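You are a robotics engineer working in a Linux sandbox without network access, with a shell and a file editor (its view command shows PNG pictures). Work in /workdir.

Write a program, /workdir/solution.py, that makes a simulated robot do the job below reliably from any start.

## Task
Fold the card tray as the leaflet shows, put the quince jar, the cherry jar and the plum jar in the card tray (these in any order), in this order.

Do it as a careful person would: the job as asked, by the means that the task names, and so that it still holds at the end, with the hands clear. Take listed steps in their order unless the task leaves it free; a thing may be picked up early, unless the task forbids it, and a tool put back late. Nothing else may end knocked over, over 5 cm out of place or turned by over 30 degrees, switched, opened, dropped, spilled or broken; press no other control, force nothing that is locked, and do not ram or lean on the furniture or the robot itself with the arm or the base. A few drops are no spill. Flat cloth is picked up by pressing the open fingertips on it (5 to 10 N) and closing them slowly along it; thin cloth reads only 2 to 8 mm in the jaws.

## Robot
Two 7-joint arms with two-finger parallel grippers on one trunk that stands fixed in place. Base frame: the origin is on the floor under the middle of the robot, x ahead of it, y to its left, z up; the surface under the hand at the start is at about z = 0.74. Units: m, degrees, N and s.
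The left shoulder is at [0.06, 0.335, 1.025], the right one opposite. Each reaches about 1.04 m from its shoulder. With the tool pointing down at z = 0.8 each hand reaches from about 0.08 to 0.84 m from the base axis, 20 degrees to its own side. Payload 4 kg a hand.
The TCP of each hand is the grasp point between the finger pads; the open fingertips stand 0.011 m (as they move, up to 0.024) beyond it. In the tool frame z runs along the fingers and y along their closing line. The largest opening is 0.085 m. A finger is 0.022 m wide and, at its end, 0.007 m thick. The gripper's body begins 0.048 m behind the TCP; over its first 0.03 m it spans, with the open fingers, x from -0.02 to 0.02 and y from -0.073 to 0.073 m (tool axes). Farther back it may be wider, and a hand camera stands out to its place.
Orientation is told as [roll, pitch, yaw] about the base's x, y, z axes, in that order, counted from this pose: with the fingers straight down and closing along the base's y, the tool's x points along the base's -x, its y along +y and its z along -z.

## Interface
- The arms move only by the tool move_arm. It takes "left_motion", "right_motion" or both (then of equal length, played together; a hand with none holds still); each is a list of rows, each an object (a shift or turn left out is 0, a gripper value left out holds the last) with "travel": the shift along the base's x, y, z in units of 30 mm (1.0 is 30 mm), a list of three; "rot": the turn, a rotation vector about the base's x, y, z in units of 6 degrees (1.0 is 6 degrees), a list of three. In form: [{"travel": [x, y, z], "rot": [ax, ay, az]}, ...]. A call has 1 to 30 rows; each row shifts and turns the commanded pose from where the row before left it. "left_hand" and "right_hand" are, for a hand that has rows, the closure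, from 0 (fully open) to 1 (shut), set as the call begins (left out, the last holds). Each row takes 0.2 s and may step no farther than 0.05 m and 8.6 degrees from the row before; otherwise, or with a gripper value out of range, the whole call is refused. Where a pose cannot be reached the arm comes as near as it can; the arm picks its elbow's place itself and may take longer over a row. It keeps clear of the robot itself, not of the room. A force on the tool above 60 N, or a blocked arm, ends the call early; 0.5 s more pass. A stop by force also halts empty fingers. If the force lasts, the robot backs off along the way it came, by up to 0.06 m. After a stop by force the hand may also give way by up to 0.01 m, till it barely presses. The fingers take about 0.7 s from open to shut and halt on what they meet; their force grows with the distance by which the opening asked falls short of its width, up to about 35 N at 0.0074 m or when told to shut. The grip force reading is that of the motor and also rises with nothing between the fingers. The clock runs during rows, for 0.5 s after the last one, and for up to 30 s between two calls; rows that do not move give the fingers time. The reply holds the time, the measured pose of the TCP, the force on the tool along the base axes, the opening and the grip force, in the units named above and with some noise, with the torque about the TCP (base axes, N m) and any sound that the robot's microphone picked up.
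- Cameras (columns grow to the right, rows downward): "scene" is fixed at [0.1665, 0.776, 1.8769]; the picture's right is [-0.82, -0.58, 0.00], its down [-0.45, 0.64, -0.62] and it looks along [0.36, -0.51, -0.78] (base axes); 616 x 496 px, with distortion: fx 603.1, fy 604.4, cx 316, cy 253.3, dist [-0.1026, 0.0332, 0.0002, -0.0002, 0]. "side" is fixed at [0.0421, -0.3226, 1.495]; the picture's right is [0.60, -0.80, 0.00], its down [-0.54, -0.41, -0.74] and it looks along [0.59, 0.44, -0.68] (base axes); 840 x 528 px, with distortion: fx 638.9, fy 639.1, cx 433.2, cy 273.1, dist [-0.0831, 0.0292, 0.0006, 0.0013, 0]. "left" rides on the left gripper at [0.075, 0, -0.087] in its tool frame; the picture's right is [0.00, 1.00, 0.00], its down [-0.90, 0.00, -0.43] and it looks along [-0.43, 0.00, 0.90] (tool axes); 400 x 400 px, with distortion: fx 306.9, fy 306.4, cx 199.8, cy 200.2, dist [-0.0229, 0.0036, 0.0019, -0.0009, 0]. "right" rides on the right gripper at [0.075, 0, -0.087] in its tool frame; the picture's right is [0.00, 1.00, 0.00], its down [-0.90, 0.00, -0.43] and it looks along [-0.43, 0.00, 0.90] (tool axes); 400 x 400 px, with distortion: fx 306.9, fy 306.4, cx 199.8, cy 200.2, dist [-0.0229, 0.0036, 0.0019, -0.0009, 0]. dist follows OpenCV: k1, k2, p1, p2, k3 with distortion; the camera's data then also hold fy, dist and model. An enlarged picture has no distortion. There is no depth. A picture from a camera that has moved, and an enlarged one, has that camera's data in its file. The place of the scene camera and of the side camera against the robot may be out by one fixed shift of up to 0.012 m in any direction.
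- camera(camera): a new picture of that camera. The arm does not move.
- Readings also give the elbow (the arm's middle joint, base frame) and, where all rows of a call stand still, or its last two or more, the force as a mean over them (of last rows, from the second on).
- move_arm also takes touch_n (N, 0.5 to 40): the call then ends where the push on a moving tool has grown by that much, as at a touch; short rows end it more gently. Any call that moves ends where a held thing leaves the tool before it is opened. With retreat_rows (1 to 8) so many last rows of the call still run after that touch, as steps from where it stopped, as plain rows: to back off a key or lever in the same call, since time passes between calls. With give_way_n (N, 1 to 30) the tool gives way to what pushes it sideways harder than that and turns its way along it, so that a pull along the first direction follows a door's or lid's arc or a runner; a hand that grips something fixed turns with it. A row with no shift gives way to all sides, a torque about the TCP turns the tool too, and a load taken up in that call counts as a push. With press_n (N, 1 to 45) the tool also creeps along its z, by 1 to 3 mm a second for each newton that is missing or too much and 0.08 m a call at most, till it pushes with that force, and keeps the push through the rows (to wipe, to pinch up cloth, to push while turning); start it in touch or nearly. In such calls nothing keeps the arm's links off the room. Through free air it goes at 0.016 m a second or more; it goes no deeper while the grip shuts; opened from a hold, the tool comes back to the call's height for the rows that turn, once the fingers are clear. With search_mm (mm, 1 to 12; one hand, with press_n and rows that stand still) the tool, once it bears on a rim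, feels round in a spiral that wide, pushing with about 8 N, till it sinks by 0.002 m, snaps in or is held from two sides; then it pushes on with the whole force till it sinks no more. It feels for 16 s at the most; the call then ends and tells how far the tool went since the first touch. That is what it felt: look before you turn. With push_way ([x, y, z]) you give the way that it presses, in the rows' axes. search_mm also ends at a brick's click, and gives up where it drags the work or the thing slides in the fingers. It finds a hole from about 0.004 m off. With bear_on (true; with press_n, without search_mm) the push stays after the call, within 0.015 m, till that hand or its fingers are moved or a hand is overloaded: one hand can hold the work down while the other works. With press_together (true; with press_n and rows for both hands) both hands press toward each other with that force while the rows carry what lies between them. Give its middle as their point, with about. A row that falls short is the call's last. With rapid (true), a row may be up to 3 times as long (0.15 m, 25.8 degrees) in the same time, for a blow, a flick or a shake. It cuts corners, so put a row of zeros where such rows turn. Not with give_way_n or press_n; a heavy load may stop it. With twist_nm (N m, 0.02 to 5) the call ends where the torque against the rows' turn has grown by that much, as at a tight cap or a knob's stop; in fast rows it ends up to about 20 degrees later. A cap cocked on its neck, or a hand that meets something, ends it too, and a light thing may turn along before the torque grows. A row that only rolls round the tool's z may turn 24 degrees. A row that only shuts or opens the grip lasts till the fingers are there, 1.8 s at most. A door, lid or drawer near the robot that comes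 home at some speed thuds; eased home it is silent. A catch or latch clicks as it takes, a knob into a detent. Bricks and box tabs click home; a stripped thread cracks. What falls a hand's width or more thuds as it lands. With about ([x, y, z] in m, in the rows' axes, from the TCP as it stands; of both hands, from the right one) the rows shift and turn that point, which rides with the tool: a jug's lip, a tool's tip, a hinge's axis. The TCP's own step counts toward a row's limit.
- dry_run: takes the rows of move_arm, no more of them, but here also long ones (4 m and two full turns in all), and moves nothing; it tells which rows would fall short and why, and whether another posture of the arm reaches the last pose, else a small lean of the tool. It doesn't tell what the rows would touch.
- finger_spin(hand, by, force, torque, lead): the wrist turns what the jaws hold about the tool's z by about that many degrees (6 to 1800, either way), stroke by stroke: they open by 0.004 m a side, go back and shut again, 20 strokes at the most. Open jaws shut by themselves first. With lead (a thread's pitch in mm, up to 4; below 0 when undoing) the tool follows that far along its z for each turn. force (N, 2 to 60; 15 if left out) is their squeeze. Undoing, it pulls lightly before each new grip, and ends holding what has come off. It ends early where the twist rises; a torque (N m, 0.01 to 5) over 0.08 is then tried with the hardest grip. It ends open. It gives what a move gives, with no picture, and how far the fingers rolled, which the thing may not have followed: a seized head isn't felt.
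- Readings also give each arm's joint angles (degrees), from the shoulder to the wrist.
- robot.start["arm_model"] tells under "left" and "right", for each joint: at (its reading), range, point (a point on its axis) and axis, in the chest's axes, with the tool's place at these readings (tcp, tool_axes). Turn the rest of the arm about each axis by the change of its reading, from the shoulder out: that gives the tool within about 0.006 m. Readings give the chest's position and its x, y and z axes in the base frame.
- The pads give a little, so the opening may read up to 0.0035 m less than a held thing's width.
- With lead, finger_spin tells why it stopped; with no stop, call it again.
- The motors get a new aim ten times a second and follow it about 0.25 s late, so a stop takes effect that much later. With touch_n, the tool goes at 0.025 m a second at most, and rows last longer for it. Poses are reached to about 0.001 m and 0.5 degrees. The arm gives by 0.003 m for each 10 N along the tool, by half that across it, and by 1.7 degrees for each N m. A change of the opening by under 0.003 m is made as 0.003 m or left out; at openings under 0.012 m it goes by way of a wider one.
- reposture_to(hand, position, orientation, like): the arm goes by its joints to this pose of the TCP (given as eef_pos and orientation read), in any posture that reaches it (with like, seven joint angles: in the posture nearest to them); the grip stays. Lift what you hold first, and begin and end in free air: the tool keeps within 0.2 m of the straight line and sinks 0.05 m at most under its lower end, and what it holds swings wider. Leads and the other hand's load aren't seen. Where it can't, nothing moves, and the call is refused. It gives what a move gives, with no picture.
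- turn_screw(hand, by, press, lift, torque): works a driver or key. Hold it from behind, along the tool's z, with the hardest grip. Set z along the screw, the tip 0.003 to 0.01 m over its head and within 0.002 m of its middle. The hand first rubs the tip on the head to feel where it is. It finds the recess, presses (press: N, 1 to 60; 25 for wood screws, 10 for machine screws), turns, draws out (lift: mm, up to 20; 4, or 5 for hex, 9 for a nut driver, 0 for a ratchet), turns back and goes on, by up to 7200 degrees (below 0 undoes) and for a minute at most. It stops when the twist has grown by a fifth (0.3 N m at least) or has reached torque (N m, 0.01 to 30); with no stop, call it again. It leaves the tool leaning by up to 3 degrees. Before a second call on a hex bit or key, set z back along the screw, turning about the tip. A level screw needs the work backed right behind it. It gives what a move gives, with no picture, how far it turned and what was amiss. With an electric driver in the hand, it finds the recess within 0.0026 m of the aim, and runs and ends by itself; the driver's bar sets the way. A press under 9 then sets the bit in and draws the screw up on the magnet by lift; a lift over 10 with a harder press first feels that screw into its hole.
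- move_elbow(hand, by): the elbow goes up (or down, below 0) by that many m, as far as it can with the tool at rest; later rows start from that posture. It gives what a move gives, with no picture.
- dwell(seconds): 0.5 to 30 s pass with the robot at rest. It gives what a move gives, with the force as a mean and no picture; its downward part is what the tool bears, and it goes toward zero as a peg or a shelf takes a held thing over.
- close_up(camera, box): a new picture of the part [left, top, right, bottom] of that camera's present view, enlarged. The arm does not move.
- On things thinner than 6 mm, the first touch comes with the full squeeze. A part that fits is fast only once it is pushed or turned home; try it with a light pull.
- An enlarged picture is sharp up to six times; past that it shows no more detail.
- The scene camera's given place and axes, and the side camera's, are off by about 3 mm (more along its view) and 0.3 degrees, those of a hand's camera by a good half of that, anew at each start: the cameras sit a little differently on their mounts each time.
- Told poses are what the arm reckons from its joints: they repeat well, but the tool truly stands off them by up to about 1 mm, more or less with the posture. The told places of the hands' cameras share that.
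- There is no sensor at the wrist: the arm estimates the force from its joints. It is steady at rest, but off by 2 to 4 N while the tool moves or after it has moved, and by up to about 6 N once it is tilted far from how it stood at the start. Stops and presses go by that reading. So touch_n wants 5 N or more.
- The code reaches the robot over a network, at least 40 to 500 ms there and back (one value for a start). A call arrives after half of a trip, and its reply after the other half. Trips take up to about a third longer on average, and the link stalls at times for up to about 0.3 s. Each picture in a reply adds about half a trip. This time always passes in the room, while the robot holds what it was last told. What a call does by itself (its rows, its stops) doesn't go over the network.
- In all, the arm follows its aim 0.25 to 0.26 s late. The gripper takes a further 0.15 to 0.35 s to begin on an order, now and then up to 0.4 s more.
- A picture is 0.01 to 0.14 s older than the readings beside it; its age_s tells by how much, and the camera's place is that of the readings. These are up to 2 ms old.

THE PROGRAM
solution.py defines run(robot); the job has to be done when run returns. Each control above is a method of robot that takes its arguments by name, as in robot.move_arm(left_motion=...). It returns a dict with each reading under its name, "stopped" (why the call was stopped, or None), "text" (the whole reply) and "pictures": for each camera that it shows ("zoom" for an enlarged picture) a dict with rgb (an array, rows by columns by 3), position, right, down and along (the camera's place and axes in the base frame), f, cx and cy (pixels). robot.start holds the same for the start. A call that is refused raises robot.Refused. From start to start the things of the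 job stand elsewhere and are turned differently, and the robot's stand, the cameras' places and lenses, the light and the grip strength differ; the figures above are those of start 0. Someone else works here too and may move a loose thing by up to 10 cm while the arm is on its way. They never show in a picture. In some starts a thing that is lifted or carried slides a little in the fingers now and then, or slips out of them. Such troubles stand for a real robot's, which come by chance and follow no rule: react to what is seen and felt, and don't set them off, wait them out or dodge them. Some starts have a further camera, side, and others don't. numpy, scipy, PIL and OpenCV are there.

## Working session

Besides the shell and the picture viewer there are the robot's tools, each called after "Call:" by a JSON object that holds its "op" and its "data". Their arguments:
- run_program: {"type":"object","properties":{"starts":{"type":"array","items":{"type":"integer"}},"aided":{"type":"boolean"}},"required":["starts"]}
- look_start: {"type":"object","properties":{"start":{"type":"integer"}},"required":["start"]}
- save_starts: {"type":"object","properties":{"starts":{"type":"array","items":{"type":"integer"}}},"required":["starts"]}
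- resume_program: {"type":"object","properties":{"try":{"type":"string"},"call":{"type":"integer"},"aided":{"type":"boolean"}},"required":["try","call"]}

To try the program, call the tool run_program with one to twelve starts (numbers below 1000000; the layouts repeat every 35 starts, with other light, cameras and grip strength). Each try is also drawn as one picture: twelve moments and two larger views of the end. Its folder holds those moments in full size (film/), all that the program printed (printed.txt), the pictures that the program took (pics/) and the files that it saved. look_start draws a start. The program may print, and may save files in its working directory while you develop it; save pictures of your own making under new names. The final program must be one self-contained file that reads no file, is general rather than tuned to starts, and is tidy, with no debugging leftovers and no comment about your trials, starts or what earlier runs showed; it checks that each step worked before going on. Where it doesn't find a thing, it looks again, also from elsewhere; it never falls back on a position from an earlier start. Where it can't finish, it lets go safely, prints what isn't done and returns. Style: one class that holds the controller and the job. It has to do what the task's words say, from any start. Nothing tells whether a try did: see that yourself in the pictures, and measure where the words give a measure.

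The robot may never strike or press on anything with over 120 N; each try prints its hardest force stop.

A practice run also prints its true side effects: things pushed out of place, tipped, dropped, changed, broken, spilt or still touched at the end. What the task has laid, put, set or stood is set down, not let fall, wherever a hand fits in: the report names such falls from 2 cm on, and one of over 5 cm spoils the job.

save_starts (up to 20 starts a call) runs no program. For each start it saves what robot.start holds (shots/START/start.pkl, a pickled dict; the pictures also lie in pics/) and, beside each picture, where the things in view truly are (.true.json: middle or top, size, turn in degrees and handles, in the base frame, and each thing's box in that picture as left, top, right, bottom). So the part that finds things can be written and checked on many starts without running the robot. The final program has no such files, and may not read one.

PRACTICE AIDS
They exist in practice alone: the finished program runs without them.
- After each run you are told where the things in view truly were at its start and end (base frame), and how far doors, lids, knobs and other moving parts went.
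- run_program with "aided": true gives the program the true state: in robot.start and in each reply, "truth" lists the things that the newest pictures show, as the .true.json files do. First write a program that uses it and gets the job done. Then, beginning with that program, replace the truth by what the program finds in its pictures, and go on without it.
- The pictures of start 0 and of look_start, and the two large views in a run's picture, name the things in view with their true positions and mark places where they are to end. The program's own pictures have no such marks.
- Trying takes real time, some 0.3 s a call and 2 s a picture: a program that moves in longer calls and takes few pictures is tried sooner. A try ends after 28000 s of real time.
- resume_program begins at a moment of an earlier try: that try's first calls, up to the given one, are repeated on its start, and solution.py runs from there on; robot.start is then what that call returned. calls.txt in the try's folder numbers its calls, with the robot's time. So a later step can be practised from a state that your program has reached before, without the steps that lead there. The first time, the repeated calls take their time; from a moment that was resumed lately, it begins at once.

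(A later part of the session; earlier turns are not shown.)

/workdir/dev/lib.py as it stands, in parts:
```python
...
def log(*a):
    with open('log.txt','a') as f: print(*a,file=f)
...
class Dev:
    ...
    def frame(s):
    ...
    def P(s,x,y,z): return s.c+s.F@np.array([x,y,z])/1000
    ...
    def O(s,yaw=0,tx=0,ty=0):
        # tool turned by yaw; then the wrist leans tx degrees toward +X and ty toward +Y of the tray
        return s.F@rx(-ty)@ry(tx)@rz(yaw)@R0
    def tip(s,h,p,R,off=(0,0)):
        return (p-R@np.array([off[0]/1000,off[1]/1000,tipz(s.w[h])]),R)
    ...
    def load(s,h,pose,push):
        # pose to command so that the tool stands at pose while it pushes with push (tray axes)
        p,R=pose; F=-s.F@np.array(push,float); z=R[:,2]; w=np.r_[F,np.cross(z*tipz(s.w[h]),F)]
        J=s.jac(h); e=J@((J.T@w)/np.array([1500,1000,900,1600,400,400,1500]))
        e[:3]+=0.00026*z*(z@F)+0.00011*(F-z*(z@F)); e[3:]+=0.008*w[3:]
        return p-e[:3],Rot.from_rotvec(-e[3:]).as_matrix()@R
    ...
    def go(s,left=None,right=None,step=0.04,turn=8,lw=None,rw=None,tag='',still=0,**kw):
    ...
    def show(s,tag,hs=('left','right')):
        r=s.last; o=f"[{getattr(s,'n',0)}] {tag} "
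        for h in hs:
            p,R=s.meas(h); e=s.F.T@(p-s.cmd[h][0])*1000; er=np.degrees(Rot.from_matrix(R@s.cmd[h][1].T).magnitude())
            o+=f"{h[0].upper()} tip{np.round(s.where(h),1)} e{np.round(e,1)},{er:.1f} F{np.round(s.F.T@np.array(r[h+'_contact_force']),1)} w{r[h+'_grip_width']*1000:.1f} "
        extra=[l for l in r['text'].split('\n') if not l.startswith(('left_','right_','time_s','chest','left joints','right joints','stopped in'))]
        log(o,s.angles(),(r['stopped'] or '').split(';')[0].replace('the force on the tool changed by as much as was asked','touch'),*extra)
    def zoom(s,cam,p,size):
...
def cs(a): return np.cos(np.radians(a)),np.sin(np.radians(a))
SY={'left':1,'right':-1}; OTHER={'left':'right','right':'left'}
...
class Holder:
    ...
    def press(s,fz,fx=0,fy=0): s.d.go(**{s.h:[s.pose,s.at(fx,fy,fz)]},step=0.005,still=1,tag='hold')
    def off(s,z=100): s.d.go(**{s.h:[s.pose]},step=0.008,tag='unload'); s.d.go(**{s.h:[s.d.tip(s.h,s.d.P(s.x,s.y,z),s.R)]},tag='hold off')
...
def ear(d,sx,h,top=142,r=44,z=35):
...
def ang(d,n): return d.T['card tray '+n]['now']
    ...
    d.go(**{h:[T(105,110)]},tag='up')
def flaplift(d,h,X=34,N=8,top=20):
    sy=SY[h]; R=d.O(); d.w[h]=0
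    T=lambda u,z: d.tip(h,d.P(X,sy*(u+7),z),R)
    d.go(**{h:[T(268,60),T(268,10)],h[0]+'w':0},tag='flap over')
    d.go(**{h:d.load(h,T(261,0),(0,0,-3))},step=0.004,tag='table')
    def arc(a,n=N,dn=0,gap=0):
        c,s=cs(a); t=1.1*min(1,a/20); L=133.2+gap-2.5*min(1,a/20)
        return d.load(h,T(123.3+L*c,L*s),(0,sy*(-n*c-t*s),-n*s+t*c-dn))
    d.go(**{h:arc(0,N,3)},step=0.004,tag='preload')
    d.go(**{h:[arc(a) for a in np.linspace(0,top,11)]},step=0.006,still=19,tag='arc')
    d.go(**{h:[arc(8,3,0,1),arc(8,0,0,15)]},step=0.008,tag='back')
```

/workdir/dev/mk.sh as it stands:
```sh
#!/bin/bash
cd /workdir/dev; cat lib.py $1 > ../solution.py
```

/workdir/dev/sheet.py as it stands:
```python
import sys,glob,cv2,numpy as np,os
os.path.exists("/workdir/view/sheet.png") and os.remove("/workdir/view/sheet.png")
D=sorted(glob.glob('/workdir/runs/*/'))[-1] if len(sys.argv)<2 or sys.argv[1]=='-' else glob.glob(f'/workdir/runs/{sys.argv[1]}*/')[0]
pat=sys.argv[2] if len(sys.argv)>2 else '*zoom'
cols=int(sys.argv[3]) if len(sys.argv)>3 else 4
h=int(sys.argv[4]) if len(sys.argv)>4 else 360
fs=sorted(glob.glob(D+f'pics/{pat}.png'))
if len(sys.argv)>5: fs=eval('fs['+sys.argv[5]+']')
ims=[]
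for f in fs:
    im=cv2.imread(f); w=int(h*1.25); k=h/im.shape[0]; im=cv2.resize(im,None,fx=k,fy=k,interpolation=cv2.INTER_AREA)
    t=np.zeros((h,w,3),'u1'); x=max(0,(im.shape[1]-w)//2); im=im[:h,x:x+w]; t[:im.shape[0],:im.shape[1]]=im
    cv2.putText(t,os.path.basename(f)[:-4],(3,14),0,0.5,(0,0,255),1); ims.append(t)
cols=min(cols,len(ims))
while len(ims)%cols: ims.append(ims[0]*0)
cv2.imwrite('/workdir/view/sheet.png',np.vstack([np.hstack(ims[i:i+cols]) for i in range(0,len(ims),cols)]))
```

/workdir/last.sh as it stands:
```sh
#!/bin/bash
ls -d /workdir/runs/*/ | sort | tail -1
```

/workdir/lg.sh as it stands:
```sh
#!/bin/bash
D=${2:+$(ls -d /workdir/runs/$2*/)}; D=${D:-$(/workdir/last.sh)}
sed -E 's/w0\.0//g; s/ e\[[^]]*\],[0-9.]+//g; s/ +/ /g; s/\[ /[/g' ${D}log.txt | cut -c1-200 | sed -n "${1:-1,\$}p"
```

Call:
{"op": "resume_program", "data": {"try": "025_start20", "call": 74, "aided": true}}

```text
start 20: the program ran to its end; ended at 183 s after 15 calls; force stops 0; side effects: harvest is still touched; harvest right inner is still touched; picture: runs/027_start20/film.png
truly, at the start (base frame, m): card tray middle [0.498, 0.08, 0.741], turned -98.0 degrees; quince jar middle [0.54, 0.473, 0.776], turned -148.0 degrees; card tray inside top [0.502, 0.08, 0.743], turned -98.0 degrees; cherry jar middle [0.515, -0.421, 0.776], turned -160.0 degrees; plum jar middle [0.5, -0.311, 0.776], turned -101.0 degrees; card tray front wall middle [0.401, 0.095, 0.741], turned to 0.0 degrees (shut 90.0, open 0.0); card tray left front ear middle [0.424, 0.243, 0.741], turned to 0.0 degrees (shut 90.0, open 0.0); card tray left outer wall middle [0.52, 0.234, 0.741], turned to 0.0 degrees (shut 90.0, open 0.0); card tray right inner wall middle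 [0.465, -0.141, 0.741], turned to 0.0 degrees (shut 90.0, open 0.0); card tray left wall top middle [0.525, 0.268, 0.741], turned to 0.0 degrees (shut 90.0, open 0.0); card tray right wall top middle [0.47, -0.108, 0.741], turned to 0.0 degrees (shut 90.0, open 0.0); card tray back wall middle [0.595, 0.066, 0.741], turned to 0.0 degrees (shut 90.0, open 0.0); card tray left inner wall middle [0.53, 0.302, 0.741], turned to 0.0 degrees (shut 90.0, open 0.0); card tray left back ear middle [0.615, 0.215, 0.741], turned to 0.0 degrees (shut 90.0, open 0.0); card tray right outer wall middle [0.475, -0.073, 0.741], turned to 0.0 degrees (shut 90.0, open 0.0); card tray right front ear middle [0.38, -0.054, 0.741], turned to 0.0 degrees (shut 90.0, open 0.0)
truly, at the end (base frame, m): card tray middle [0.497, 0.081, 0.741], turned -99.0 degrees; quince jar middle [0.54, 0.473, 0.776], turned -148.0 degrees; card tray inside top [0.501, 0.081, 0.743], turned -99.0 degrees; cherry jar middle [0.515, -0.421, 0.776], turned -160.0 degrees; plum jar middle [0.5, -0.311, 0.776], turned -101.0 degrees; card tray right inner wall middle [0.484, -0.01, 0.808], turned to 86.2 degrees (shut 90.0, open 0.0); card tray right wall top middle [0.479, -0.041, 0.808], turned to 10.2 degrees (shut 90.0, open 0.0); card tray right outer wall middle [0.479, -0.041, 0.773], turned to 89.3 degrees (shut 90.0, open 0.0); card tray right front ear middle [0.432, -0.031, 0.78], turned to 89.4 degrees (shut 90.0, open 0.0); card tray right back ear middle [0.525, -0.044, 0.779], turned to 89.4 degrees (shut 90.0, open 0.0); card tray back wall middle [0.572, 0.07, 0.772], turned to 74.2 degrees (shut 90.0, open 0.0); card tray front wall middle [0.422, 0.093, 0.772], turned to 71.6 degrees (shut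 90.0, open 0.0); card tray left outer wall middle [0.521, 0.234, 0.741], turned to 0.0 degrees (shut 90.0, open 0.0); card tray left back ear middle [0.594, 0.218, 0.77], turned to -1.3 degrees (shut 90.0, open 0.0); card tray left front ear middle [0.444, 0.241, 0.77], turned to -1.3 degrees (shut 90.0, open 0.0); card tray left wall top middle [0.526, 0.269, 0.741], turned to -0.0 degrees (shut 90.0, open 0.0)
truly, parts that move: card tray front wall turns from 90 (shut) to 0 (open) degrees: 0 at the start, 0 to 73.8 on the way, 71.6 at the end; card tray left front ear turns from 90 (shut) to 0 (open) degrees: 0 at the start, -1.3 to 0 on the way, -1.3 at the end; card tray left outer wall turns from 90 (shut) to 0 (open) degrees: 0 at the start, 0 to 0 on the way, 0 at the end; card tray right inner wall turns from 90 (shut) to 0 (open) degrees: 0 at the start, 0 to 86.2 on the way, 86.2 at the end; card tray left wall top turns from 90 (shut) to 0 (open) degrees: 0 at the start, 0 to 0 on the way, -0 at the end; card tray right wall top turns from 90 (shut) to 0 (open) degrees: 0 at the start, 0 to 10.6 on the way, 10.2 at the end; card tray back wall turns from 90 (shut) to 0 (open) degrees: 0 at the start, 0 to 77 on the way, 74.2 at the end; card tray left inner wall turns from 90 (shut) to 0 (open) degrees: 0 at the start, 0 to 0 on the way, 0 at the end
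```

```bash
cd /workdir; ./lg.sh | sed -E 's/L[FB]E=[-0-9.?]+ //g'; tail -1 $(./last.sh)calls.txt; python3 dev/sheet.py - '*zoom' 3 480 '-2:' 2>/dev/null
```

```text
[0.497 0.081 0.74 ] -9.0
[1] again R tip[0.2 -304.9 39.6] F[1.5 -0.3 -0.1] w46.0 FW=73.8 BW=77.0 RFE=74.2 RBE=74.9 RWT=0.9 RIW=34.7 |[0 0 1] a0 t0 
[2] again R tip[-0.3 -295.7 3.2] F[1.1 0.5 0.8] w46.0 FW=73.8 BW=77.0 RFE=74.2 RBE=74.9 RWT=0.9 RIW=34.7 |[0 0 1] a0 t0 
[3] curl R tip[-0.1 -237.1 44.2] F[1.5 -2.1 0.6] w45.6 FW=73.8 BW=77.0 RFE=74.2 RBE=74.9 ROW=1.7 RWT=10.3 RIW=71.9 |[0 0 1] a0 t0 
[4] up 40 R tip[-0.2 -223.4 60.2] F[0.5 -1.8 -1.9] w45.6 FW=73.7 BW=77.0 RFE=74.2 RBE=74.9 ROW=14.5 RWT=10.1 RIW=70.7 |[0 0 1] a0 t0 
[5] up 55 R tip[-0. -204.4 74.7] F[0.7 -3.1 -0.7] w45.6 FW=73.7 BW=77.0 RFE=74.2 RBE=74.9 ROW=27.2 RWT=10.6 RIW=71.8 |[0 0 1] a0 t0 
[6] up 70 R tip[0.3 -183.8 85.7] F[1.7 -2.5 -0.2] w45.6 FW=73.7 BW=77.0 RFE=74.2 RBE=74.9 ROW=40.5 RWT=10.4 RIW=71.5 |[0 0 1] a0 t0 
[7] up 85 R tip[-0. -161. 91.2] F[2.2 -1.3 0.5] w45.6 FW=72.8 BW=75.3 RFE=75.7 RBE=77.3 ROW=54.4 RWT=10.1 RIW=70.8 |[0 0 1] a0 t0 
[8] up 100 R tip[0.1 -137.4 90.3] F[-0.5 -1.6 1.3] w45.6 FW=71.6 BW=74.2 RFE=81.6 RBE=82.5 ROW=69.0 RWT=10.1 RIW=71.4 |[0 0 1] a0 t0 
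[9] up 110 R tip[0.1 -121.7 86. ] F[-0.1 -1.1 1.6] w46.0 FW=71.6 BW=74.2 RFE=85.6 RBE=86.1 ROW=79.4 RWT=10.1 RIW=71.9 |[0 0 1] a0 t0 
[10] up 118 R tip[0.1 -111. 81. ] F[2.3 -0.1 2. ] w46.0 FW=71.6 BW=74.2 RFE=88.4 RBE=88.6 ROW=86.9 RWT=10.1 RIW=72.3 |[0 0 1] a0 t0 
[13] over 80 R tip[0.1 -107.9 75.3] F[1.2 0.1 2.6] w46.0 FW=71.6 BW=74.2 RFE=89.1 RBE=89.1 ROW=88.5 RWT=10.1 RIW=78.6 |[0 0 1] a0 t0 
[14] over 88 R tip[0.1 -107.1 69. ] F[2. 0.4 2.6] w46.0 FW=71.6 BW=74.2 RFE=89.4 RBE=89.4 ROW=89.3 RWT=10.2 RIW=86.2 |[0 0 1] a0 t0 
[15] both L tip[1.2 26.8 2.8] F[0.9 0.5 31.9] R tip[0.1 -107.1 69. ] F[2. 0.4 2.6] w46.0 FW=71.6 BW=74.2 RFE=89.4 RBE=89.4 ROW=89.3 RWT=10.2 RIW=86.2 |[0 0 1] a0 t0 
89 183.2 s close_up
```

View /workdir/view/sheet.png

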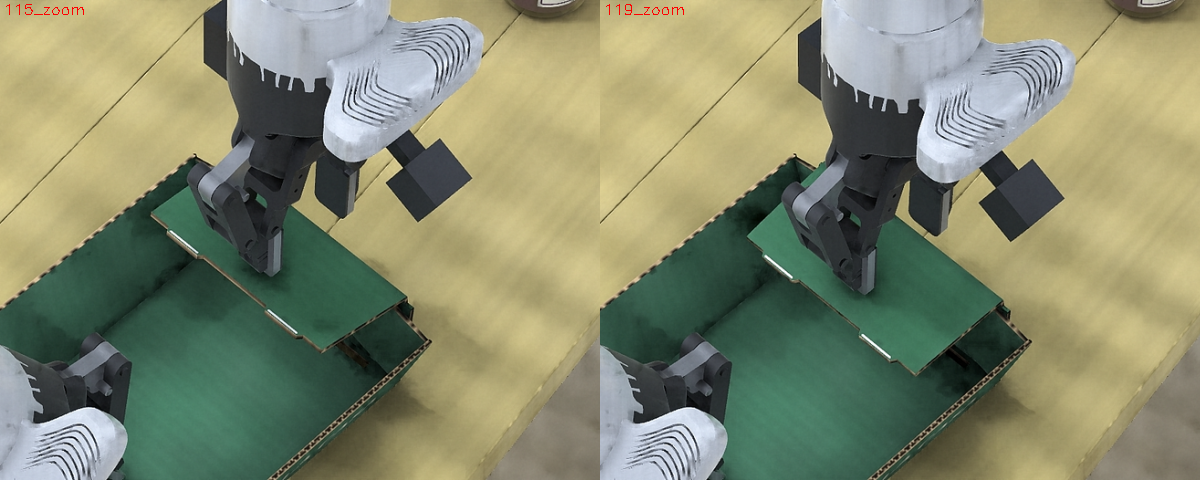

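```bash
cd /workdir; cat > dev/e19.py <<'EOF'
def run(robot):
    d=Dev(robot); d.frame(); log(d.c,d.a); h='right'; sy=-1
    R=d.O(); d.w[h]=0.046
    def Q(u,z,w): # u of the outer pad
        d.w[h]=w/1000; return d.tip(h,d.P(0,sy*(u-w/2),z),R)
    for u,z in [(128,60),(126,50),(125,40),(125,30)]:
        d.go(right=Q(u,z,46),step=0.005,tag=f'down {z}')
    d.zoom('side',d.P(0,-120,40),0.22)
    for w in [38,30,24,18,14,11,8]:
        d.go(right=Q(125,28,w),rw=w/1000,step=0.003,still=2,tag=f'close {w}')
        log('   grip',d.last['right_gripper_force'])
    d.zoom('side',d.P(0,-120,40),0.22)
    d.go(right=Q(130,28,24),rw=0.024,still=3,tag='open')
    d.go(right=Q(130,100,24),step=0.02,tag='up')
    d.zoom('side',d.P(0,-120,40),0.22)
    d.show('both')
EOF
dev/mk.sh e19.py
```

```text
(no output)
```

Call:
{"op": "resume_program", "data": {"try": "027_start20", "call": 89, "aided": true}}

```text
start 20: the program ran to its end; ended at 205 s after 17 calls; force stops 0; side effects: harvest is still touched; harvest right side is still touched; harvest right inner is still touched; picture: runs/028_start20/film.png
truly, at the start (base frame, m): card tray middle [0.498, 0.08, 0.741], turned -98.0 degrees; quince jar middle [0.54, 0.473, 0.776], turned -148.0 degrees; card tray inside top [0.502, 0.08, 0.743], turned -98.0 degrees; cherry jar middle [0.515, -0.421, 0.776], turned -160.0 degrees; plum jar middle [0.5, -0.311, 0.776], turned -101.0 degrees; card tray front wall middle [0.401, 0.095, 0.741], turned to 0.0 degrees (shut 90.0, open 0.0); card tray left front ear middle [0.424, 0.243, 0.741], turned to 0.0 degrees (shut 90.0, open 0.0); card tray left outer wall middle [0.52, 0.234, 0.741], turned to 0.0 degrees (shut 90.0, open 0.0); card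 tray right inner wall middle [0.465, -0.141, 0.741], turned to 0.0 degrees (shut 90.0, open 0.0); card tray left wall top middle [0.525, 0.268, 0.741], turned to 0.0 degrees (shut 90.0, open 0.0); card tray right wall top middle [0.47, -0.108, 0.741], turned to 0.0 degrees (shut 90.0, open 0.0); card tray back wall middle [0.595, 0.066, 0.741], turned to 0.0 degrees (shut 90.0, open 0.0); card tray left inner wall middle [0.53, 0.302, 0.741], turned to 0.0 degrees (shut 90.0, open 0.0); card tray left back ear middle [0.615, 0.215, 0.741], turned to 0.0 degrees (shut 90.0, open 0.0); card tray right outer wall middle [0.475, -0.073, 0.741], turned to 0.0 degrees (shut 90.0, open 0.0); card tray right front ear middle [0.38, -0.054, 0.741], turned to 0.0 degrees (shut 90.0, open 0.0)
truly, at the end (base frame, m): card tray middle [0.496, 0.081, 0.741], turned -99.0 degrees; quince jar middle [0.54, 0.473, 0.776], turned -148.0 degrees; card tray inside top [0.5, 0.08, 0.743], turned -99.0 degrees; cherry jar middle [0.515, -0.421, 0.776], turned -160.0 degrees; plum jar middle [0.5, -0.311, 0.776], turned -101.0 degrees; card tray right wall top middle [0.477, -0.041, 0.808], turned to 24.7 degrees (shut 90.0, open 0.0); card tray right inner wall middle [0.481, -0.016, 0.791], turned to 105.3 degrees (shut 90.0, open 0.0); card tray right outer wall middle [0.477, -0.042, 0.773], turned to 88.7 degrees (shut 90.0, open 0.0); card tray right front ear middle [0.435, -0.031, 0.777], turned to 89.3 degrees (shut 90.0, open 0.0); card tray right back ear middle [0.519, -0.045, 0.776], turned to 89.3 degrees (shut 90.0, open 0.0); card tray back wall middle [0.567, 0.07, 0.773], turned to 80.0 degrees (shut 90.0, open 0.0); card tray front wall middle [0.424, 0.092, 0.773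], turned to 78.2 degrees (shut 90.0, open 0.0); card tray left outer wall middle [0.52, 0.234, 0.742], turned to 0.0 degrees (shut 90.0, open 0.0); card tray left back ear middle [0.591, 0.218, 0.771], turned to -1.3 degrees (shut 90.0, open 0.0); card tray left front ear middle [0.447, 0.24, 0.771], turned to -1.3 degrees (shut 90.0, open 0.0); card tray left wall top middle [0.526, 0.268, 0.742], turned to 0.0 degrees (shut 90.0, open 0.0)
truly, parts that move: card tray front wall turns from 90 (shut) to 0 (open) degrees: 0 at the start, 0 to 80 on the way, 78.2 at the end; card tray left front ear turns from 90 (shut) to 0 (open) degrees: 0 at the start, -1.3 to 0 on the way, -1.3 at the end; card tray left outer wall turns from 90 (shut) to 0 (open) degrees: 0 at the start, 0 to 0 on the way, 0 at the end; card tray right inner wall turns from 90 (shut) to 0 (open) degrees: 0 at the start, 0 to 115.4 on the way, 105.3 at the end; card tray left wall top turns from 90 (shut) to 0 (open) degrees: 0 at the start, 0 to 0 on the way, 0 at the end; card tray right wall top turns from 90 (shut) to 0 (open) degrees: 0 at the start, 0 to 34.7 on the way, 24.7 at the end; card tray back wall turns from 90 (shut) to 0 (open) degrees: 0 at the start, 0 to 80 on the way, 80 at the end; card tray left inner wall turns from 90 (shut) to 0 (open) degrees: 0 at the start, 0 to 0 on the way, 0 at the end
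```

```bash
cd /workdir; ./lg.sh | sed -E 's/L[FB]E=[-0-9.?]+ //g'; tail -1 $(./last.sh)calls.txt; python3 dev/sheet.py - '*zoom' 3 420 '-3:' 2>/dev/null
```

```text
[0.497 0.081 0.74 ] -9.0
[1] down 60 R tip[-0.4 -103.7 61.4] F[1.8 -0.5 5.2] w46.4 FW=71.7 BW=74.2 RFE=92.1 RBE=92.1 ROW=90.9 RWT=9.9 RIW=94.5 |[0 0 1] a0 t0 
[2] down 50 R tip[-0.3 -100.5 56.6] F[-0.1 -0.9 13.3] w48.0 FW=72.2 BW=74.2 RFE=91.5 RBE=91.7 ROW=90.8 RWT=9.2 RIW=99.6 |[0 0 1] a0 t0 
[3] down 40 R tip[-0.2 -99.8 52.8] F[-2.9 -4.4 23. ] w50.4 FW=72.9 BW=74.2 RFE=91.2 RBE=91.5 ROW=90.7 RWT=9.1 RIW=103.2 |[0 0 1] a0 t0 
[4] down 30 R tip[-0.5 -98.8 48.1] F[-3.9 -4.8 31.9] w54.4 FW=73.6 BW=74.4 RFE=90.9 RBE=91.1 ROW=90.6 RWT=9.2 RIW=106.4 |[0 0 1] a0 t0 
[7] close 38 R tip[-0.4 -100.1 45.6] F[-3.2 -0.6 28.1] w53.6 FW=74.5 BW=74.8 RFE=89.5 RBE=89.6 ROW=89.8 RWT=11.5 RIW=108.4 |[0 0 1] a0 t0 
 grip 19.5
[8] close 30 R tip[-0.4 -101.7 45.2] F[-2.2 2.5 26.9] w49.6 FW=75.1 BW=75.4 RFE=89.5 RBE=89.6 ROW=89.7 RWT=13.7 RIW=109.6 |[0 0 1] a0 t0 
 grip 19.6
[9] close 24 R tip[-0.2 -106.4 45.6] F[-2.1 -0.8 28.6] w36.0 FW=76.1 BW=76.3 RFE=90.7 RBE=90.7 ROW=90.3 RWT=18.1 RIW=109.9 |[0 0 1] a0 t0 
 grip 27.7
[10] close 18 R tip[-0.2 -107.1 44.8] F[-1.3 4.3 26.2] w34.8 FW=76.8 BW=76.9 RFE=89.5 RBE=89.5 ROW=89.5 RWT=19.5 RIW=111.6 |[0 0 1] a0 t0 
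 grip 25.0
[11] close 14 R tip[-0.3 -108.2 42.6] F[-0.4 7.5 20.7] w33.1 FW=77.6 BW=77.6 RFE=89.5 RBE=89.5 ROW=89.5 RWT=21.7 RIW=113.3 |[0 0 1] a0 t0 
 grip 25.9
[12] close 11 R tip[-0.3 -109.4 40. ] F[0.9 9.9 15.4] w30.7 FW=78.5 BW=78.5 RFE=89.5 RBE=89.5 ROW=89.5 RWT=25.4 RIW=114.5 |[0 0 1] a0 t0 
 grip 24.2
[13] close 8 R tip[-0.2 -110.7 37.8] F[2. 10.4 12.8] w28.3 FW=79.3 BW=79.3 RFE=89.5 RBE=89.5 ROW=89.5 RWT=29.6 RIW=115.4 |[0 0 1] a0 t0 
 grip 24.0
[15] open R tip[-0.4 -111.8 35.8] F[0. 3.6 13.1] w26.4 FW=80.0 BW=80.0 RFE=89.5 RBE=89.5 ROW=89.5 RWT=34.7 RIW=114.8 |[0 0 1] a0 t0 
[16] up R tip[-1.9 -114.7 56.4] F[2.5 -0.9 2.7] w23.6 FW=78.2 BW=80.0 RFE=89.3 RBE=89.3 ROW=88.7 RWT=24.7 RIW=105.2 |[-1 0 1] a0 t0 stopped in row 3 (right hand): the held thing left
[17] both L tip[0.4 27.2 4.2] F[-2.1 2.5 6.8] R tip[-1.9 -114.7 56.4] F[2.5 -0.9 2.7] w23.6 FW=78.2 BW=80.0 RFE=89.3 RBE=89.3 ROW=88.7 RWT=24.7 RIW=105.3 |[-1 0 1] a0 t0 stopped in r
106 205.0 s close_up
```

View /workdir/view/sheet.png

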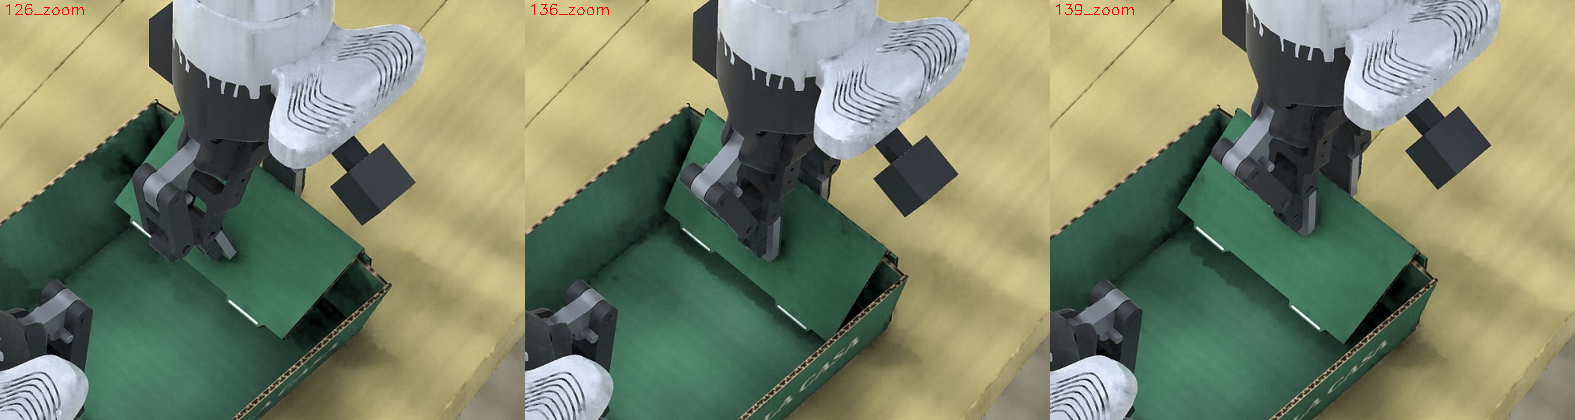

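```bash
cd /workdir; cat > dev/e20.py <<'EOF'
def run(robot):
    d=Dev(robot); d.frame(); log(d.c,d.a); h='right'; sy=-1
    R=d.O(); w=0.050; d.w[h]=w
    B=lambda x,u,z: d.tip(h,d.P(x,sy*(u+7+w*500),z),R)
    d.go(right=[B(34,270,60),B(34,265,10)],rw=w,still=2,tag='over')
    d.go(right=d.load(h,B(34,261,0),(0,0,-3)),step=0.004,tag='table')
    def arc(x,a,L,n,dn=0):
        c,s=cs(a); t=1.1*min(1,a/20)
        return d.load(h,B(x,123.3+L*c,L*s),(0,sy*(-n*c-t*s),-n*s+t*c-dn))
    d.go(right=arc(34,0,133.2,7,3),step=0.004,tag='preload')
    d.go(right=[arc(34,a,133.2-a/10,7-a/4) for a in (3,6,9,12)],step=0.006,tag='nudge')
    d.go(right=[arc(34,a,133.2,3) for a in (8,4,1)]+[B(34,264,2)],step=0.005,tag='back')
    d.go(right=[B(0,264,2),d.load(h,B(0,259,0),(0,0,-3))],step=0.01,tag='table')
    d.go(right=arc(0,0,130.2,7,3),step=0.004,tag='preload')
    A=[0,10,20,30,45,60,75,95,110,120]; Ls=[130.2,129.2,127,124,119,110,101,95,93,92]; Ns=[7,6,4,3,2,2,2,2,2,2]
    for a0,a1 in zip(A,A[1:]):
        d.go(right=[arc(0,a,np.interp(a,A,Ls),np.interp(a,A,Ns)) for a in np.linspace(a0,a1,4)],step=0.008,tag=f'up {a1}')
        if ang(d,'right outer wall')+ang(d,'right wall top')<a1/5: return
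    def over(b,r=48):
        c,s=cs(b); return B(0,123.3-r*s-1.4*c,64.5+r*c+1.4*s)
    for b0,b1 in[(72,80),(80,88)]:
        d.go(right=[over(b) for b in np.linspace(b0,b1,3)],step=0.01,tag=f'over {b1}')
    d.zoom('side',d.P(0,-120,60),0.22)
    d.show('both')
EOF
dev/mk.sh e20.py
```

```text
(no output)
```

Call:
{"op": "resume_program", "data": {"try": "021_start20", "call": 61, "aided": true}}

```text
start 20: the program ran to its end; ended at 159 s after 9 calls; force stops 0; side effects: harvest is still touched; picture: runs/029_start20/film.png
truly, at the start (base frame, m): card tray middle [0.498, 0.08, 0.741], turned -98.0 degrees; quince jar middle [0.54, 0.473, 0.776], turned -148.0 degrees; card tray inside top [0.502, 0.08, 0.743], turned -98.0 degrees; cherry jar middle [0.515, -0.421, 0.776], turned -160.0 degrees; plum jar middle [0.5, -0.311, 0.776], turned -101.0 degrees; card tray front wall middle [0.401, 0.095, 0.741], turned to 0.0 degrees (shut 90.0, open 0.0); card tray left front ear middle [0.424, 0.243, 0.741], turned to 0.0 degrees (shut 90.0, open 0.0); card tray left outer wall middle [0.52, 0.234, 0.741], turned to 0.0 degrees (shut 90.0, open 0.0); card tray right inner wall middle [0.465, -0.141, 0.741], turned to 0.0 degrees (shut 90.0, open 0.0); card tray left wall top middle [0.525, 0.268, 0.741], turned to 0.0 degrees (shut 90.0, open 0.0); card tray right wall top middle [0.47, -0.108, 0.741], turned to 0.0 degrees (shut 90.0, open 0.0); card tray back wall middle [0.595, 0.066, 0.741], turned to 0.0 degrees (shut 90.0, open 0.0); card tray left inner wall middle [0.53, 0.302, 0.741], turned to 0.0 degrees (shut 90.0, open 0.0); card tray left back ear middle [0.615, 0.215, 0.741], turned to 0.0 degrees (shut 90.0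, open 0.0); card tray right outer wall middle [0.475, -0.073, 0.741], turned to 0.0 degrees (shut 90.0, open 0.0); card tray right front ear middle [0.38, -0.054, 0.741], turned to 0.0 degrees (shut 90.0, open 0.0)
truly, at the end (base frame, m): card tray middle [0.497, 0.081, 0.741], turned -99.0 degrees; quince jar middle [0.54, 0.473, 0.776], turned -148.0 degrees; card tray inside top [0.501, 0.08, 0.743], turned -99.0 degrees; cherry jar middle [0.515, -0.421, 0.776], turned -160.0 degrees; plum jar middle [0.5, -0.311, 0.776], turned -101.0 degrees; card tray right inner wall middle [0.464, -0.141, 0.742], turned to 0.1 degrees (shut 90.0, open 0.0); card tray back wall middle [0.57, 0.07, 0.772], turned to 77.0 degrees (shut 90.0, open 0.0); card tray front wall middle [0.423, 0.092, 0.772], turned to 73.8 degrees (shut 90.0, open 0.0); card tray right wall top middle [0.469, -0.107, 0.742], turned to 0.1 degrees (shut 90.0, open 0.0); card tray left outer wall middle [0.521, 0.234, 0.742], turned to 0.0 degrees (shut 90.0, open 0.0); card tray right outer wall middle [0.474, -0.072, 0.742], turned to 0.3 degrees (shut 90.0, open 0.0); card tray left back ear middle [0.593, 0.218, 0.771], turned to -1.3 degrees (shut 90.0, open 0.0); card tray left front ear middle [0.445, 0.24, 0.77], turned to -1.3 degrees (shut 90.0, open 0.0); card tray left wall top middle [0.526, 0.269, 0.742], turned to -0.0 degrees (shut 90.0, open 0.0); card tray right front ear middle [0.432, -0.039, 0.779], turned to 74.2 degrees (shut 90.0, open 0.0); card tray right back ear middle [0.523, -0.052, 0.777], turned to 74.9 degrees (shut 90.0, open 0.0)
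truly, parts that move: card tray front wall turns from 90 (shut) to 0 (open) degrees: 0 at the start, 0 to 73.8 on the way, 73.8 at the end; card tray left front ear turns from 90 (shut) to 0 (open) degrees: 0 at the start, -1.3 to 0 on the way, -1.3 at the end; card tray left outer wall turns from 90 (shut) to 0 (open) degrees: 0 at the start, 0 to 0 on the way, 0 at the end; card tray right inner wall turns from 90 (shut) to 0 (open) degrees: 0 at the start, 0 to 4.4 on the way, 0.1 at the end; card tray left wall top turns from 90 (shut) to 0 (open) degrees: 0 at the start, 0 to 0 on the way, -0 at the end; card tray right wall top turns from 90 (shut) to 0 (open) degrees: 0 at the start, 0 to 4.9 on the way, 0.1 at the end; card tray back wall turns from 90 (shut) to 0 (open) degrees: 0 at the start, 0 to 77 on the way, 77 at the end; card tray left inner wall turns from 90 (shut) to 0 (open) degrees: 0 at the start, 0 to 0 on the way, 0 at the end
```

```bash
cd /workdir; ./lg.sh | sed -E 's/L[FB]E=[-0-9.?]+ //g; s/\|.*t0//'; tail -1 $(./last.sh)calls.txt
```

```text
[0.498 0.081 0.74 ] -9.0
[1] over R tip[33.8 -296.4 9.3] F[1.1 0.8 0.5] w49.9 FW=73.8 BW=77.0 RFE=74.2 RBE=74.9  
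[2] table R tip[33.5 -293. 0.4] F[1.7 -0.6 7.5] w50.4 FW=73.8 BW=77.0 RFE=74.2 RBE=74.9  
[3] preload R tip[34.3 -287.1 0.5] F[0.5 -6. 5.4] w50.8 FW=73.8 BW=77.0 RFE=74.2 RBE=74.9  
[4] nudge R tip[34.2 -281.8 27.5] F[1.6 -1.9 -0.5] w49.9 FW=73.8 BW=77.0 RFE=74.2 RBE=74.9 ROW=7.1 RWT=4.9 RIW=4.4  
[5] back R tip[34. -296.1 2. ] F[1.6 0.3 -0.6] w49.9 FW=73.8 BW=77.0 RFE=74.2 RBE=74.9  
[6] table R tip[0.5 -292.1 0.4] F[1.8 -1.8 4.2] w49.9 FW=73.8 BW=77.0 RFE=74.2 RBE=74.9  
[7] preload R tip[0.4 -284.5 0.5] F[1.6 -5.6 5. ] w50.8 FW=73.8 BW=77.0 RFE=74.2 RBE=74.9  
[8] up 10 R tip[0.2 -278.7 22.1] F[-0.7 -2.3 -1. ] w49.9 FW=73.8 BW=77.0 RFE=74.2 RBE=74.9 ROW=6.1 RWT=4.1 RIW=3.7  
[9] up 20 R tip[1.1 -271.6 43.9] F[0.9 -1. -1.5] w49.9 FW=73.8 BW=77.0 RFE=74.2 RBE=74.9  
70 158.9 s move_arm
```

```bash
cd /workdir; python3 - <<'EOF'
lib=open('dev/lib.py').read()
lib=lib[:lib.index('def flaplift')]+'''def curl(d,h,X=34,N=12,top=60):
    sy=SY[h]; R=d.O(); d.w[h]=0
    T=lambda u,z: d.tip(h,d.P(X,sy*(u+7),z),R)
    d.go(**{h:[T(268,100),T(265,10)],h[0]+'w':0},tag='flap over')
    d.go(**{h:d.load(h,T(261,0),(0,0,-3))},step=0.004,tag='table')
    def arc(a,n=N,dn=0,gap=0):
        c,s=cs(a); t=2.2*min(1,a/30); L=66.5+gap
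        return d.load(h,T(190+L*c,L*s),(0,sy*(-n*c-t*s),-n*s+t*c-dn))
    d.go(**{h:arc(0,N,3)},step=0.004,tag='preload')
    d.go(**{h:[arc(a) for a in np.linspace(0,top,15)]},step=0.007,still=10,tag='curl')
    d.go(**{h:[arc(top,3),arc(40,0,0,3),arc(30,0,0,20)]},step=0.008,tag='off')
def raise_end(d,h):
    sy=SY[h]; R=d.O(); w=0.046; d.w[h]=w
    B=lambda u,z: d.tip(h,d.P(0,sy*(u+7+w*500),z),R)
    d.go(**{h:[B(275,40)],h[0]+'w':w},still=3,tag='again')
    d.go(**{h:[B(266,4)]},step=0.008,tag='again')
    def A(p):
        c,s=cs(p); return B(195.5+66*c,1.4+66*s-np.interp(p,[15,80],[14,22]))
    d.go(**{h:[A(p) for p in np.linspace(15,80,10)]},step=0.01,tag='curl')
    def up(a):
        c,s=cs(a); r=np.interp(a,[27,50],[94,90]); return B(123.3+r*c,1.4+r*s)
    d.go(**{h:[up(a) for a in np.linspace(27,118,18)]},step=0.012,tag='up')
    def over(b,r=44):
        c,s=cs(b); return B(121-r*s+1.4*c,66+r*c+1.4*s)
    d.go(**{h:[over(b) for b in np.linspace(75,88,3)]},step=0.01,tag='over')
def pull(d,h):
    sy=SY[h]; R=d.O(-90); d.w[h]=0.085
    T=lambda z: d.tip(h,d.P(0,sy*125,z),R)
    d.go(**{h:[T(110)],h[0]+'w':0.085},tag='pull over')
    d.go(**{h:[T(75)]},step=0.01,tag='pull over')
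    d.go(**{h:[d.load(h,T(66),(0,0,-8))]},step=0.004,tag='pull press')
    for w in(70,58,48):
        d.w[h]=w/1000
        d.go(**{h:[d.load(h,T(np.interp(w,[48,85],[60,66])),(0,0,-10))],h[0]+'w':w/1000},still=2,tag='pull')
'''
open('dev/lib.py','w').write(lib)
EOF
cat > dev/e21.py <<'EOF'
def run(robot):
    d=Dev(robot); d.frame(); log(d.c,d.a); d.w['left']=0
    d.go(left=[d.tip('left',d.P(0,25,30),d.O(0,0,30)),d.tip('left',d.P(0,40,130),d.O(0,0,15)),d.tip('left',d.P(95,160,130),d.O())],step=0.02,tag='off')
    d.go(right=d.tip('right',d.P(0,-35,130),d.O()))
    H=Holder(d,'right',0,-35,tilt=8); H.press(32)
    ear(d,1,'left'); ear(d,-1,'left')
    d.go(left=d.tip('left',d.P(0,260,130),d.O()))
    curl(d,'left'); raise_end(d,'left')
    H.off(120)
    pull(d,'right')
    d.zoom('side',d.P(0,0,40),0.4); d.zoom('scene',d.P(0,0,40),0.4)
    d.show('both'); log(d.last['text'])
EOF
dev/mk.sh e21.py
```

```text
(no output)
```

Call:
{"op": "resume_program", "data": {"try": "021_start20", "call": 61, "aided": true}}

```text
start 20: the program ran to its end; ended at 233 s after 37 calls; force stops 0; side effects: harvest right front ear is still touched; harvest right back ear is still touched; picture: runs/030_start20/film.png
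truly, at the start (base frame, m): card tray middle [0.498, 0.08, 0.741], turned -98.0 degrees; quince jar middle [0.54, 0.473, 0.776], turned -148.0 degrees; card tray inside top [0.502, 0.08, 0.743], turned -98.0 degrees; cherry jar middle [0.515, -0.421, 0.776], turned -160.0 degrees; plum jar middle [0.5, -0.311, 0.776], turned -101.0 degrees; card tray front wall middle [0.401, 0.095, 0.741], turned to 0.0 degrees (shut 90.0, open 0.0); card tray left front ear middle [0.424, 0.243, 0.741], turned to 0.0 degrees (shut 90.0, open 0.0); card tray left outer wall middle [0.52, 0.234, 0.741], turned to 0.0 degrees (shut 90.0, open 0.0); card tray right inner wall middle [0.465, -0.141, 0.741], turned to 0.0 degrees (shut 90.0, open 0.0); card tray left wall top middle [0.525, 0.268, 0.741], turned to 0.0 degrees (shut 90.0, open 0.0); card tray right wall top middle [0.47, -0.108, 0.741], turned to 0.0 degrees (shut 90.0, open 0.0); card tray back wall middle [0.595, 0.066, 0.741], turned to 0.0 degrees (shut 90.0, open 0.0); card tray left inner wall middle [0.53, 0.302, 0.741], turned to 0.0 degrees (shut 90.0, open 0.0); card tray left back ear middle [0.615, 0.215, 0.741], turned to 0.0 degrees (shut 90.0, open 0.0); card tray right outer wall middle [0.475, -0.073, 0.741], turned to 0.0 degrees (shut 90.0, open 0.0); card tray right front ear middle [0.38, -0.054, 0.741], turned to 0.0 degrees (shut 90.0, open 0.0)
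truly, at the end (base frame, m): card tray middle [0.494, 0.08, 0.742], turned -98.0 degrees; quince jar middle [0.54, 0.473, 0.776], turned -148.0 degrees; card tray inside top [0.498, 0.08, 0.743], turned -98.0 degrees; cherry jar middle [0.515, -0.421, 0.776], turned -160.0 degrees; plum jar middle [0.5, -0.311, 0.776], turned -101.0 degrees; card tray right back ear middle [0.513, -0.052, 0.771], turned to 74.2 degrees (shut 90.0, open 0.0); card tray left front ear middle [0.475, 0.212, 0.772], turned to 75.2 degrees (shut 90.0, open 0.0); card tray left back ear middle [0.549, 0.202, 0.771], turned to 74.7 degrees (shut 90.0, open 0.0); card tray right front ear middle [0.438, -0.042, 0.772], turned to 72.6 degrees (shut 90.0, open 0.0); card tray right outer wall middle [0.472, -0.073, 0.742], turned to 0.0 degrees (shut 90.0, open 0.0); card tray left outer wall middle [0.516, 0.234, 0.742], turned to 0.1 degrees (shut 90.0, open 0.0); card tray right wall top middle [0.467, -0.108, 0.742], turned to 0.0 degrees (shut 90.0, open 0.0); card tray left wall top middle [0.521, 0.268, 0.742], turned to -0.8 degrees (shut 90.0, open 0.0); card tray left inner wall middle [0.525, 0.294, 0.763], turned to 44.4 degrees (shut 90.0, open 0.0); card tray right inner wall middle [0.462, -0.142, 0.742], turned to -0.0 degrees (shut 90.0, open 0.0); card tray back wall middle [0.559, 0.071, 0.773], turned to 91.6 degrees (shut 90.0, open 0.0)
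truly, parts that move: card tray front wall turns from 90 (shut) to 0 (open) degrees: 0 at the start, 0 to 87 on the way, 70.1 at the end; card tray left front ear turns from 90 (shut) to 0 (open) degrees: 0 at the start, -1.3 to 132.1 on the way, 75.2 at the end; card tray left outer wall turns from 90 (shut) to 0 (open) degrees: 0 at the start, -0.1 to 0.3 on the way, 0.1 at the end; card tray right inner wall turns from 90 (shut) to 0 (open) degrees: 0 at the start, 0 to 0 on the way, -0 at the end; card tray left wall top turns from 90 (shut) to 0 (open) degrees: 0 at the start, -0.8 to 9.6 on the way, -0.8 at the end; card tray right wall top turns from 90 (shut) to 0 (open) degrees: 0 at the start, 0 to 0 on the way, 0 at the end; card tray back wall turns from 90 (shut) to 0 (open) degrees: 0 at the start, 0 to 91.6 on the way, 91.6 at the end; card tray left inner wall turns from 90 (shut) to 0 (open) degrees: 0 at the start, 0 to 53.8 on the way, 44.4 at the end
```

```bash
cd /workdir; ./lg.sh | grep -v "^left_[ecfgo]\|^right_[ecfgo]\|chest\|ear over\|ear up\|hold over\|table"; tail -1 $(./last.sh)calls.txt;  python3 dev/sheet.py - '*zoom' 3 480 '-2:' 2>/dev/null
```

```text
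[0.498 0.081 0.74 ] -9.0
[1] off L tip[89.1 162.7 114.7] F[-2.6 0.2 0.9] FW=73.8? BW=77.0 LFE=-1.3 LBE=-1.3 RFE=74.2 RBE=74.8 |[-3 2 1] a0 t0 
[2] R tip[0.4 -35.3 130.3] F[0.9 0.3 -0.5] FW=73.8 BW=77.0 LFE=-1.3 LBE=-1.3 RFE=74.2 RBE=74.8 |[-3 2 1] a0 t0 
[4] hold R tip[0.2 -35.1 2.4] F[-0. 0.9 29.5] FW=73.8 BW=77.0 LFE=-1.3? LBE=-1.3 RFE=74.2 RBE=74.8 |[-3 2 1] a0 t0 
[6] ear push L tip[34.7 158.9 20.7] F[1.6 4.5 1.3] FW=73.8 BW=88.8 LFE=-1.3 LBE=57.6 RFE=74.2 RBE=74.8 |[-3 2 1] a0 t0 
[7] ear push L tip[21.4 101.7 20.6] F[-0.1 2.6 -0.1] FW=73.8 BW=80.2 LFE=-1.3 LBE=131.6 RFE=74.2 RBE=74.8 |[-3 2 1] a0 t0 
[8] ear back L tip[31.4 153.6 25.3] F[-3.6 0.5 9.8] FW=73.8 BW=70.2 LFE=-1.3 LBE=75.2 RFE=74.2 RBE=74.8 |[-3 2 1] a0 t0 
[11] ear push L tip[-45. 159.5 20.7] F[0.5 3.8 1.3] FW=87.0 BW=70.2 LFE=57.8 LBE=74.8 RFE=74.2 RBE=74.8 |[-3 2 1] a0 t0 
[12] ear push L tip[-32.4 101.4 20.2] F[0.8 2.7 1.5] FW=77.3 BW=70.2 LFE=132.1 LBE=74.8 RFE=74.2 RBE=74.8 |[-3 2 1] a0 t0 
[13] ear back L tip[-39.5 153.5 24.4] F[2.5 2.2 8.7] FW=70.5 BW=70.2 LFE=77.0 LBE=74.8 RFE=74.2 RBE=74.8 |[-3 2 1] a0 t0 
[15] L tip[-5.4 263. 115.5] F[-0.3 1.5 0.4] FW=70.1 BW=70.2 LFE=75.3 LBE=74.8 RFE=74.2 RBE=74.8 |[-3 2 1] a0 t0 
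[16] flap over L tip[28.5 275.1 -0.7] F[-3.6 1.6 11.8] FW=70.1 BW=70.2 LFE=75.3 LBE=74.8 RFE=74.2 RBE=74.8 |[-3 2 1] a0 t0 
[18] preload L tip[30.3 271.7 -1. ] F[-7.4 17.8 31.4] FW=70.1 BW=70.2 LFE=75.3 LBE=74.8 RFE=74.2 RBE=74.8 |[-3 2 1] a0 t0 
[19] curl L tip[30.3 239.4 45.4] F[0.1 16.5 14.7] FW=70.1 BW=70.2 LFE=75.2 LBE=74.7 RFE=74.0 RBE=74.7 LWT=4.2 LIW=42.9 |[-4 -2 1] a1 t0 
[20] off L tip[28.5 273.6 30.1] F[-0.1 0.4 0.7] FW=70.1 BW=70.2 LFE=75.2 LBE=74.7 RFE=74.0 RBE=74.7 LWT=0.9 LIW=20.1 |[-4 -2 1] a1 t0 
[21] again L tip[-6.3 307.1 25.9] F[0.5 2.2 0. ] w46.0 FW=70.1 BW=70.2 LFE=75.2 LBE=74.7 RFE=74.0 RBE=74.7 LWT=0.9 LIW=20.1 |[-4 -2 1] a1 t0 
[22] again L tip[-5.9 297.7 -0.2] F[-7.1 1.7 22.7] w44.9 FW=70.1 BW=70.2 LFE=75.2 LBE=74.7 RFE=74.0 RBE=74.7 LWT=0.9 LIW=20.1 |[-4 -2 1] a1 t0 
[23] curl L tip[-5.2 241.2 33.2] F[-0.3 5.5 4.4] w49.9 FW=70.1 BW=70.2 LFE=75.2 LBE=74.7 RFE=74.0 RBE=74.7 LWT=9.6 LIW=53.8 |[-4 -2 1] a1 t0 
[24] up L tip[-6.5 112.9 66.3] F[0.6 2.1 0.4] w46.0 FW=70.1 BW=70.2 LFE=75.2 LBE=74.7 RFE=74.0 RBE=74.7 LWT=-0.8 LIW=44.5 |[-4 -2 1] a1 t0 
[25] over L tip[-5.8 109. 54.3] F[0.3 0.7 1.4] w46.0 FW=70.1 BW=70.2 LFE=75.2 LBE=74.7 RFE=74.0 RBE=74.7 LWT=-0.8 LIW=44.5 |[-4 -2 1] a1 t0 
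[26] unload R tip[0.4 -34.9 3.4] F[1.2 0.4 0.8] FW=70.1 BW=70.2 LFE=75.2 LBE=74.7 RFE=74.0 RBE=74.7 LWT=-0.8 LIW=44.4 |[-4 -2 1] a1 t0 
[27] hold off R tip[0.3 -34.9 117.9] F[0.2 -1.3 0. ] FW=70.1 BW=70.2 LFE=75.2 LBE=74.7 RFE=74.0 RBE=74.7 LWT=-0.8 LIW=44.4 |[-4 -2 1] a1 t0 
[28] pull over R tip[0.5 -123.6 108.3] F[1.5 -0.3 0.6] w84.8 FW=70.1 BW=70.2 LFE=75.2 LBE=74.7 RFE=74.0 RBE=74.7 LWT=-0.8 LIW=44.4 |[-4 -2 1] a1 t0 
[29] pull over R tip[0.4 -124.3 73.6] F[1.7 -0.6 1. ] w84.8 FW=70.1? BW=70.2 LFE=75.2 LBE=74.7 RFE=74.0 RBE=74.7 LWT=-0.8 LIW=44.4 |[-4 -2 1] a1 t0 
[30] pull press R tip[0.9 -123.9 64.6] F[0.4 -0. 7.2] w86.8 FW=70.1? BW=73.9 LFE=75.2 LBE=74.7 RFE=73.9 RBE=75.0 LWT=-0.8 LIW=44.4 |[-4 -2 2] a1 t0 
[31] pull R tip[0.2 -124.5 60.4] F[-0.3 -0.5 5.7] w69.1 FW=70.1? BW=84.8 LFE=75.2 LBE=74.7 RFE=72.9 RBE=74.3 LWT=-0.8 LIW=44.4 |[-4 -2 1] a1 t0 
[32] pull R tip[-0. -124.8 58.1] F[0.2 -0.7 5. ] w58.8 FW=70.1? BW=89.4 LFE=75.2 LBE=74.7 RFE=72.4 RBE=74.0 LWT=-0.8 LIW=44.4 |[-4 -2 1] a1 t0 
[33] pull R tip[0.4 -124.5 56.7] F[0.1 0. 4.8] w49.9 FW=70.1? BW=91.6 LFE=75.2 LBE=74.7 RFE=72.6 RBE=74.2 LWT=-0.8 LIW=44.4 |[-4 -2 2] a1 t0 
[37] both L tip[-5.7 109.3 54.1] F[-0.1 0.6 0.8] w46.0 R tip[0.4 -124.5 56.7] F[0.1 0. 4.8] w49.9 FW=70.1? BW=91.6 LFE=75.2 LBE=74.7 RFE=72.6 RBE=74.2 LWT=-0.8 LIW=44.4 |[-4 -2 2] a1 t0 
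time_s: 231.7
left_mean force: [0.01, 0.69, 0.76]
left_joint angles: [-8.9, 47.5, -44.4, 97.0, 40.4, 54.2, 137.1]
right_mean force: [0.08, 0.04, 4.78]
right_joint angles: [15.6, 46.2, -31.8, 90.2, 28.6, 52.2, 23.4]
right joints allow a turn about the tool's z of: [270.0, -180.0]
98 232.6 s close_up
```

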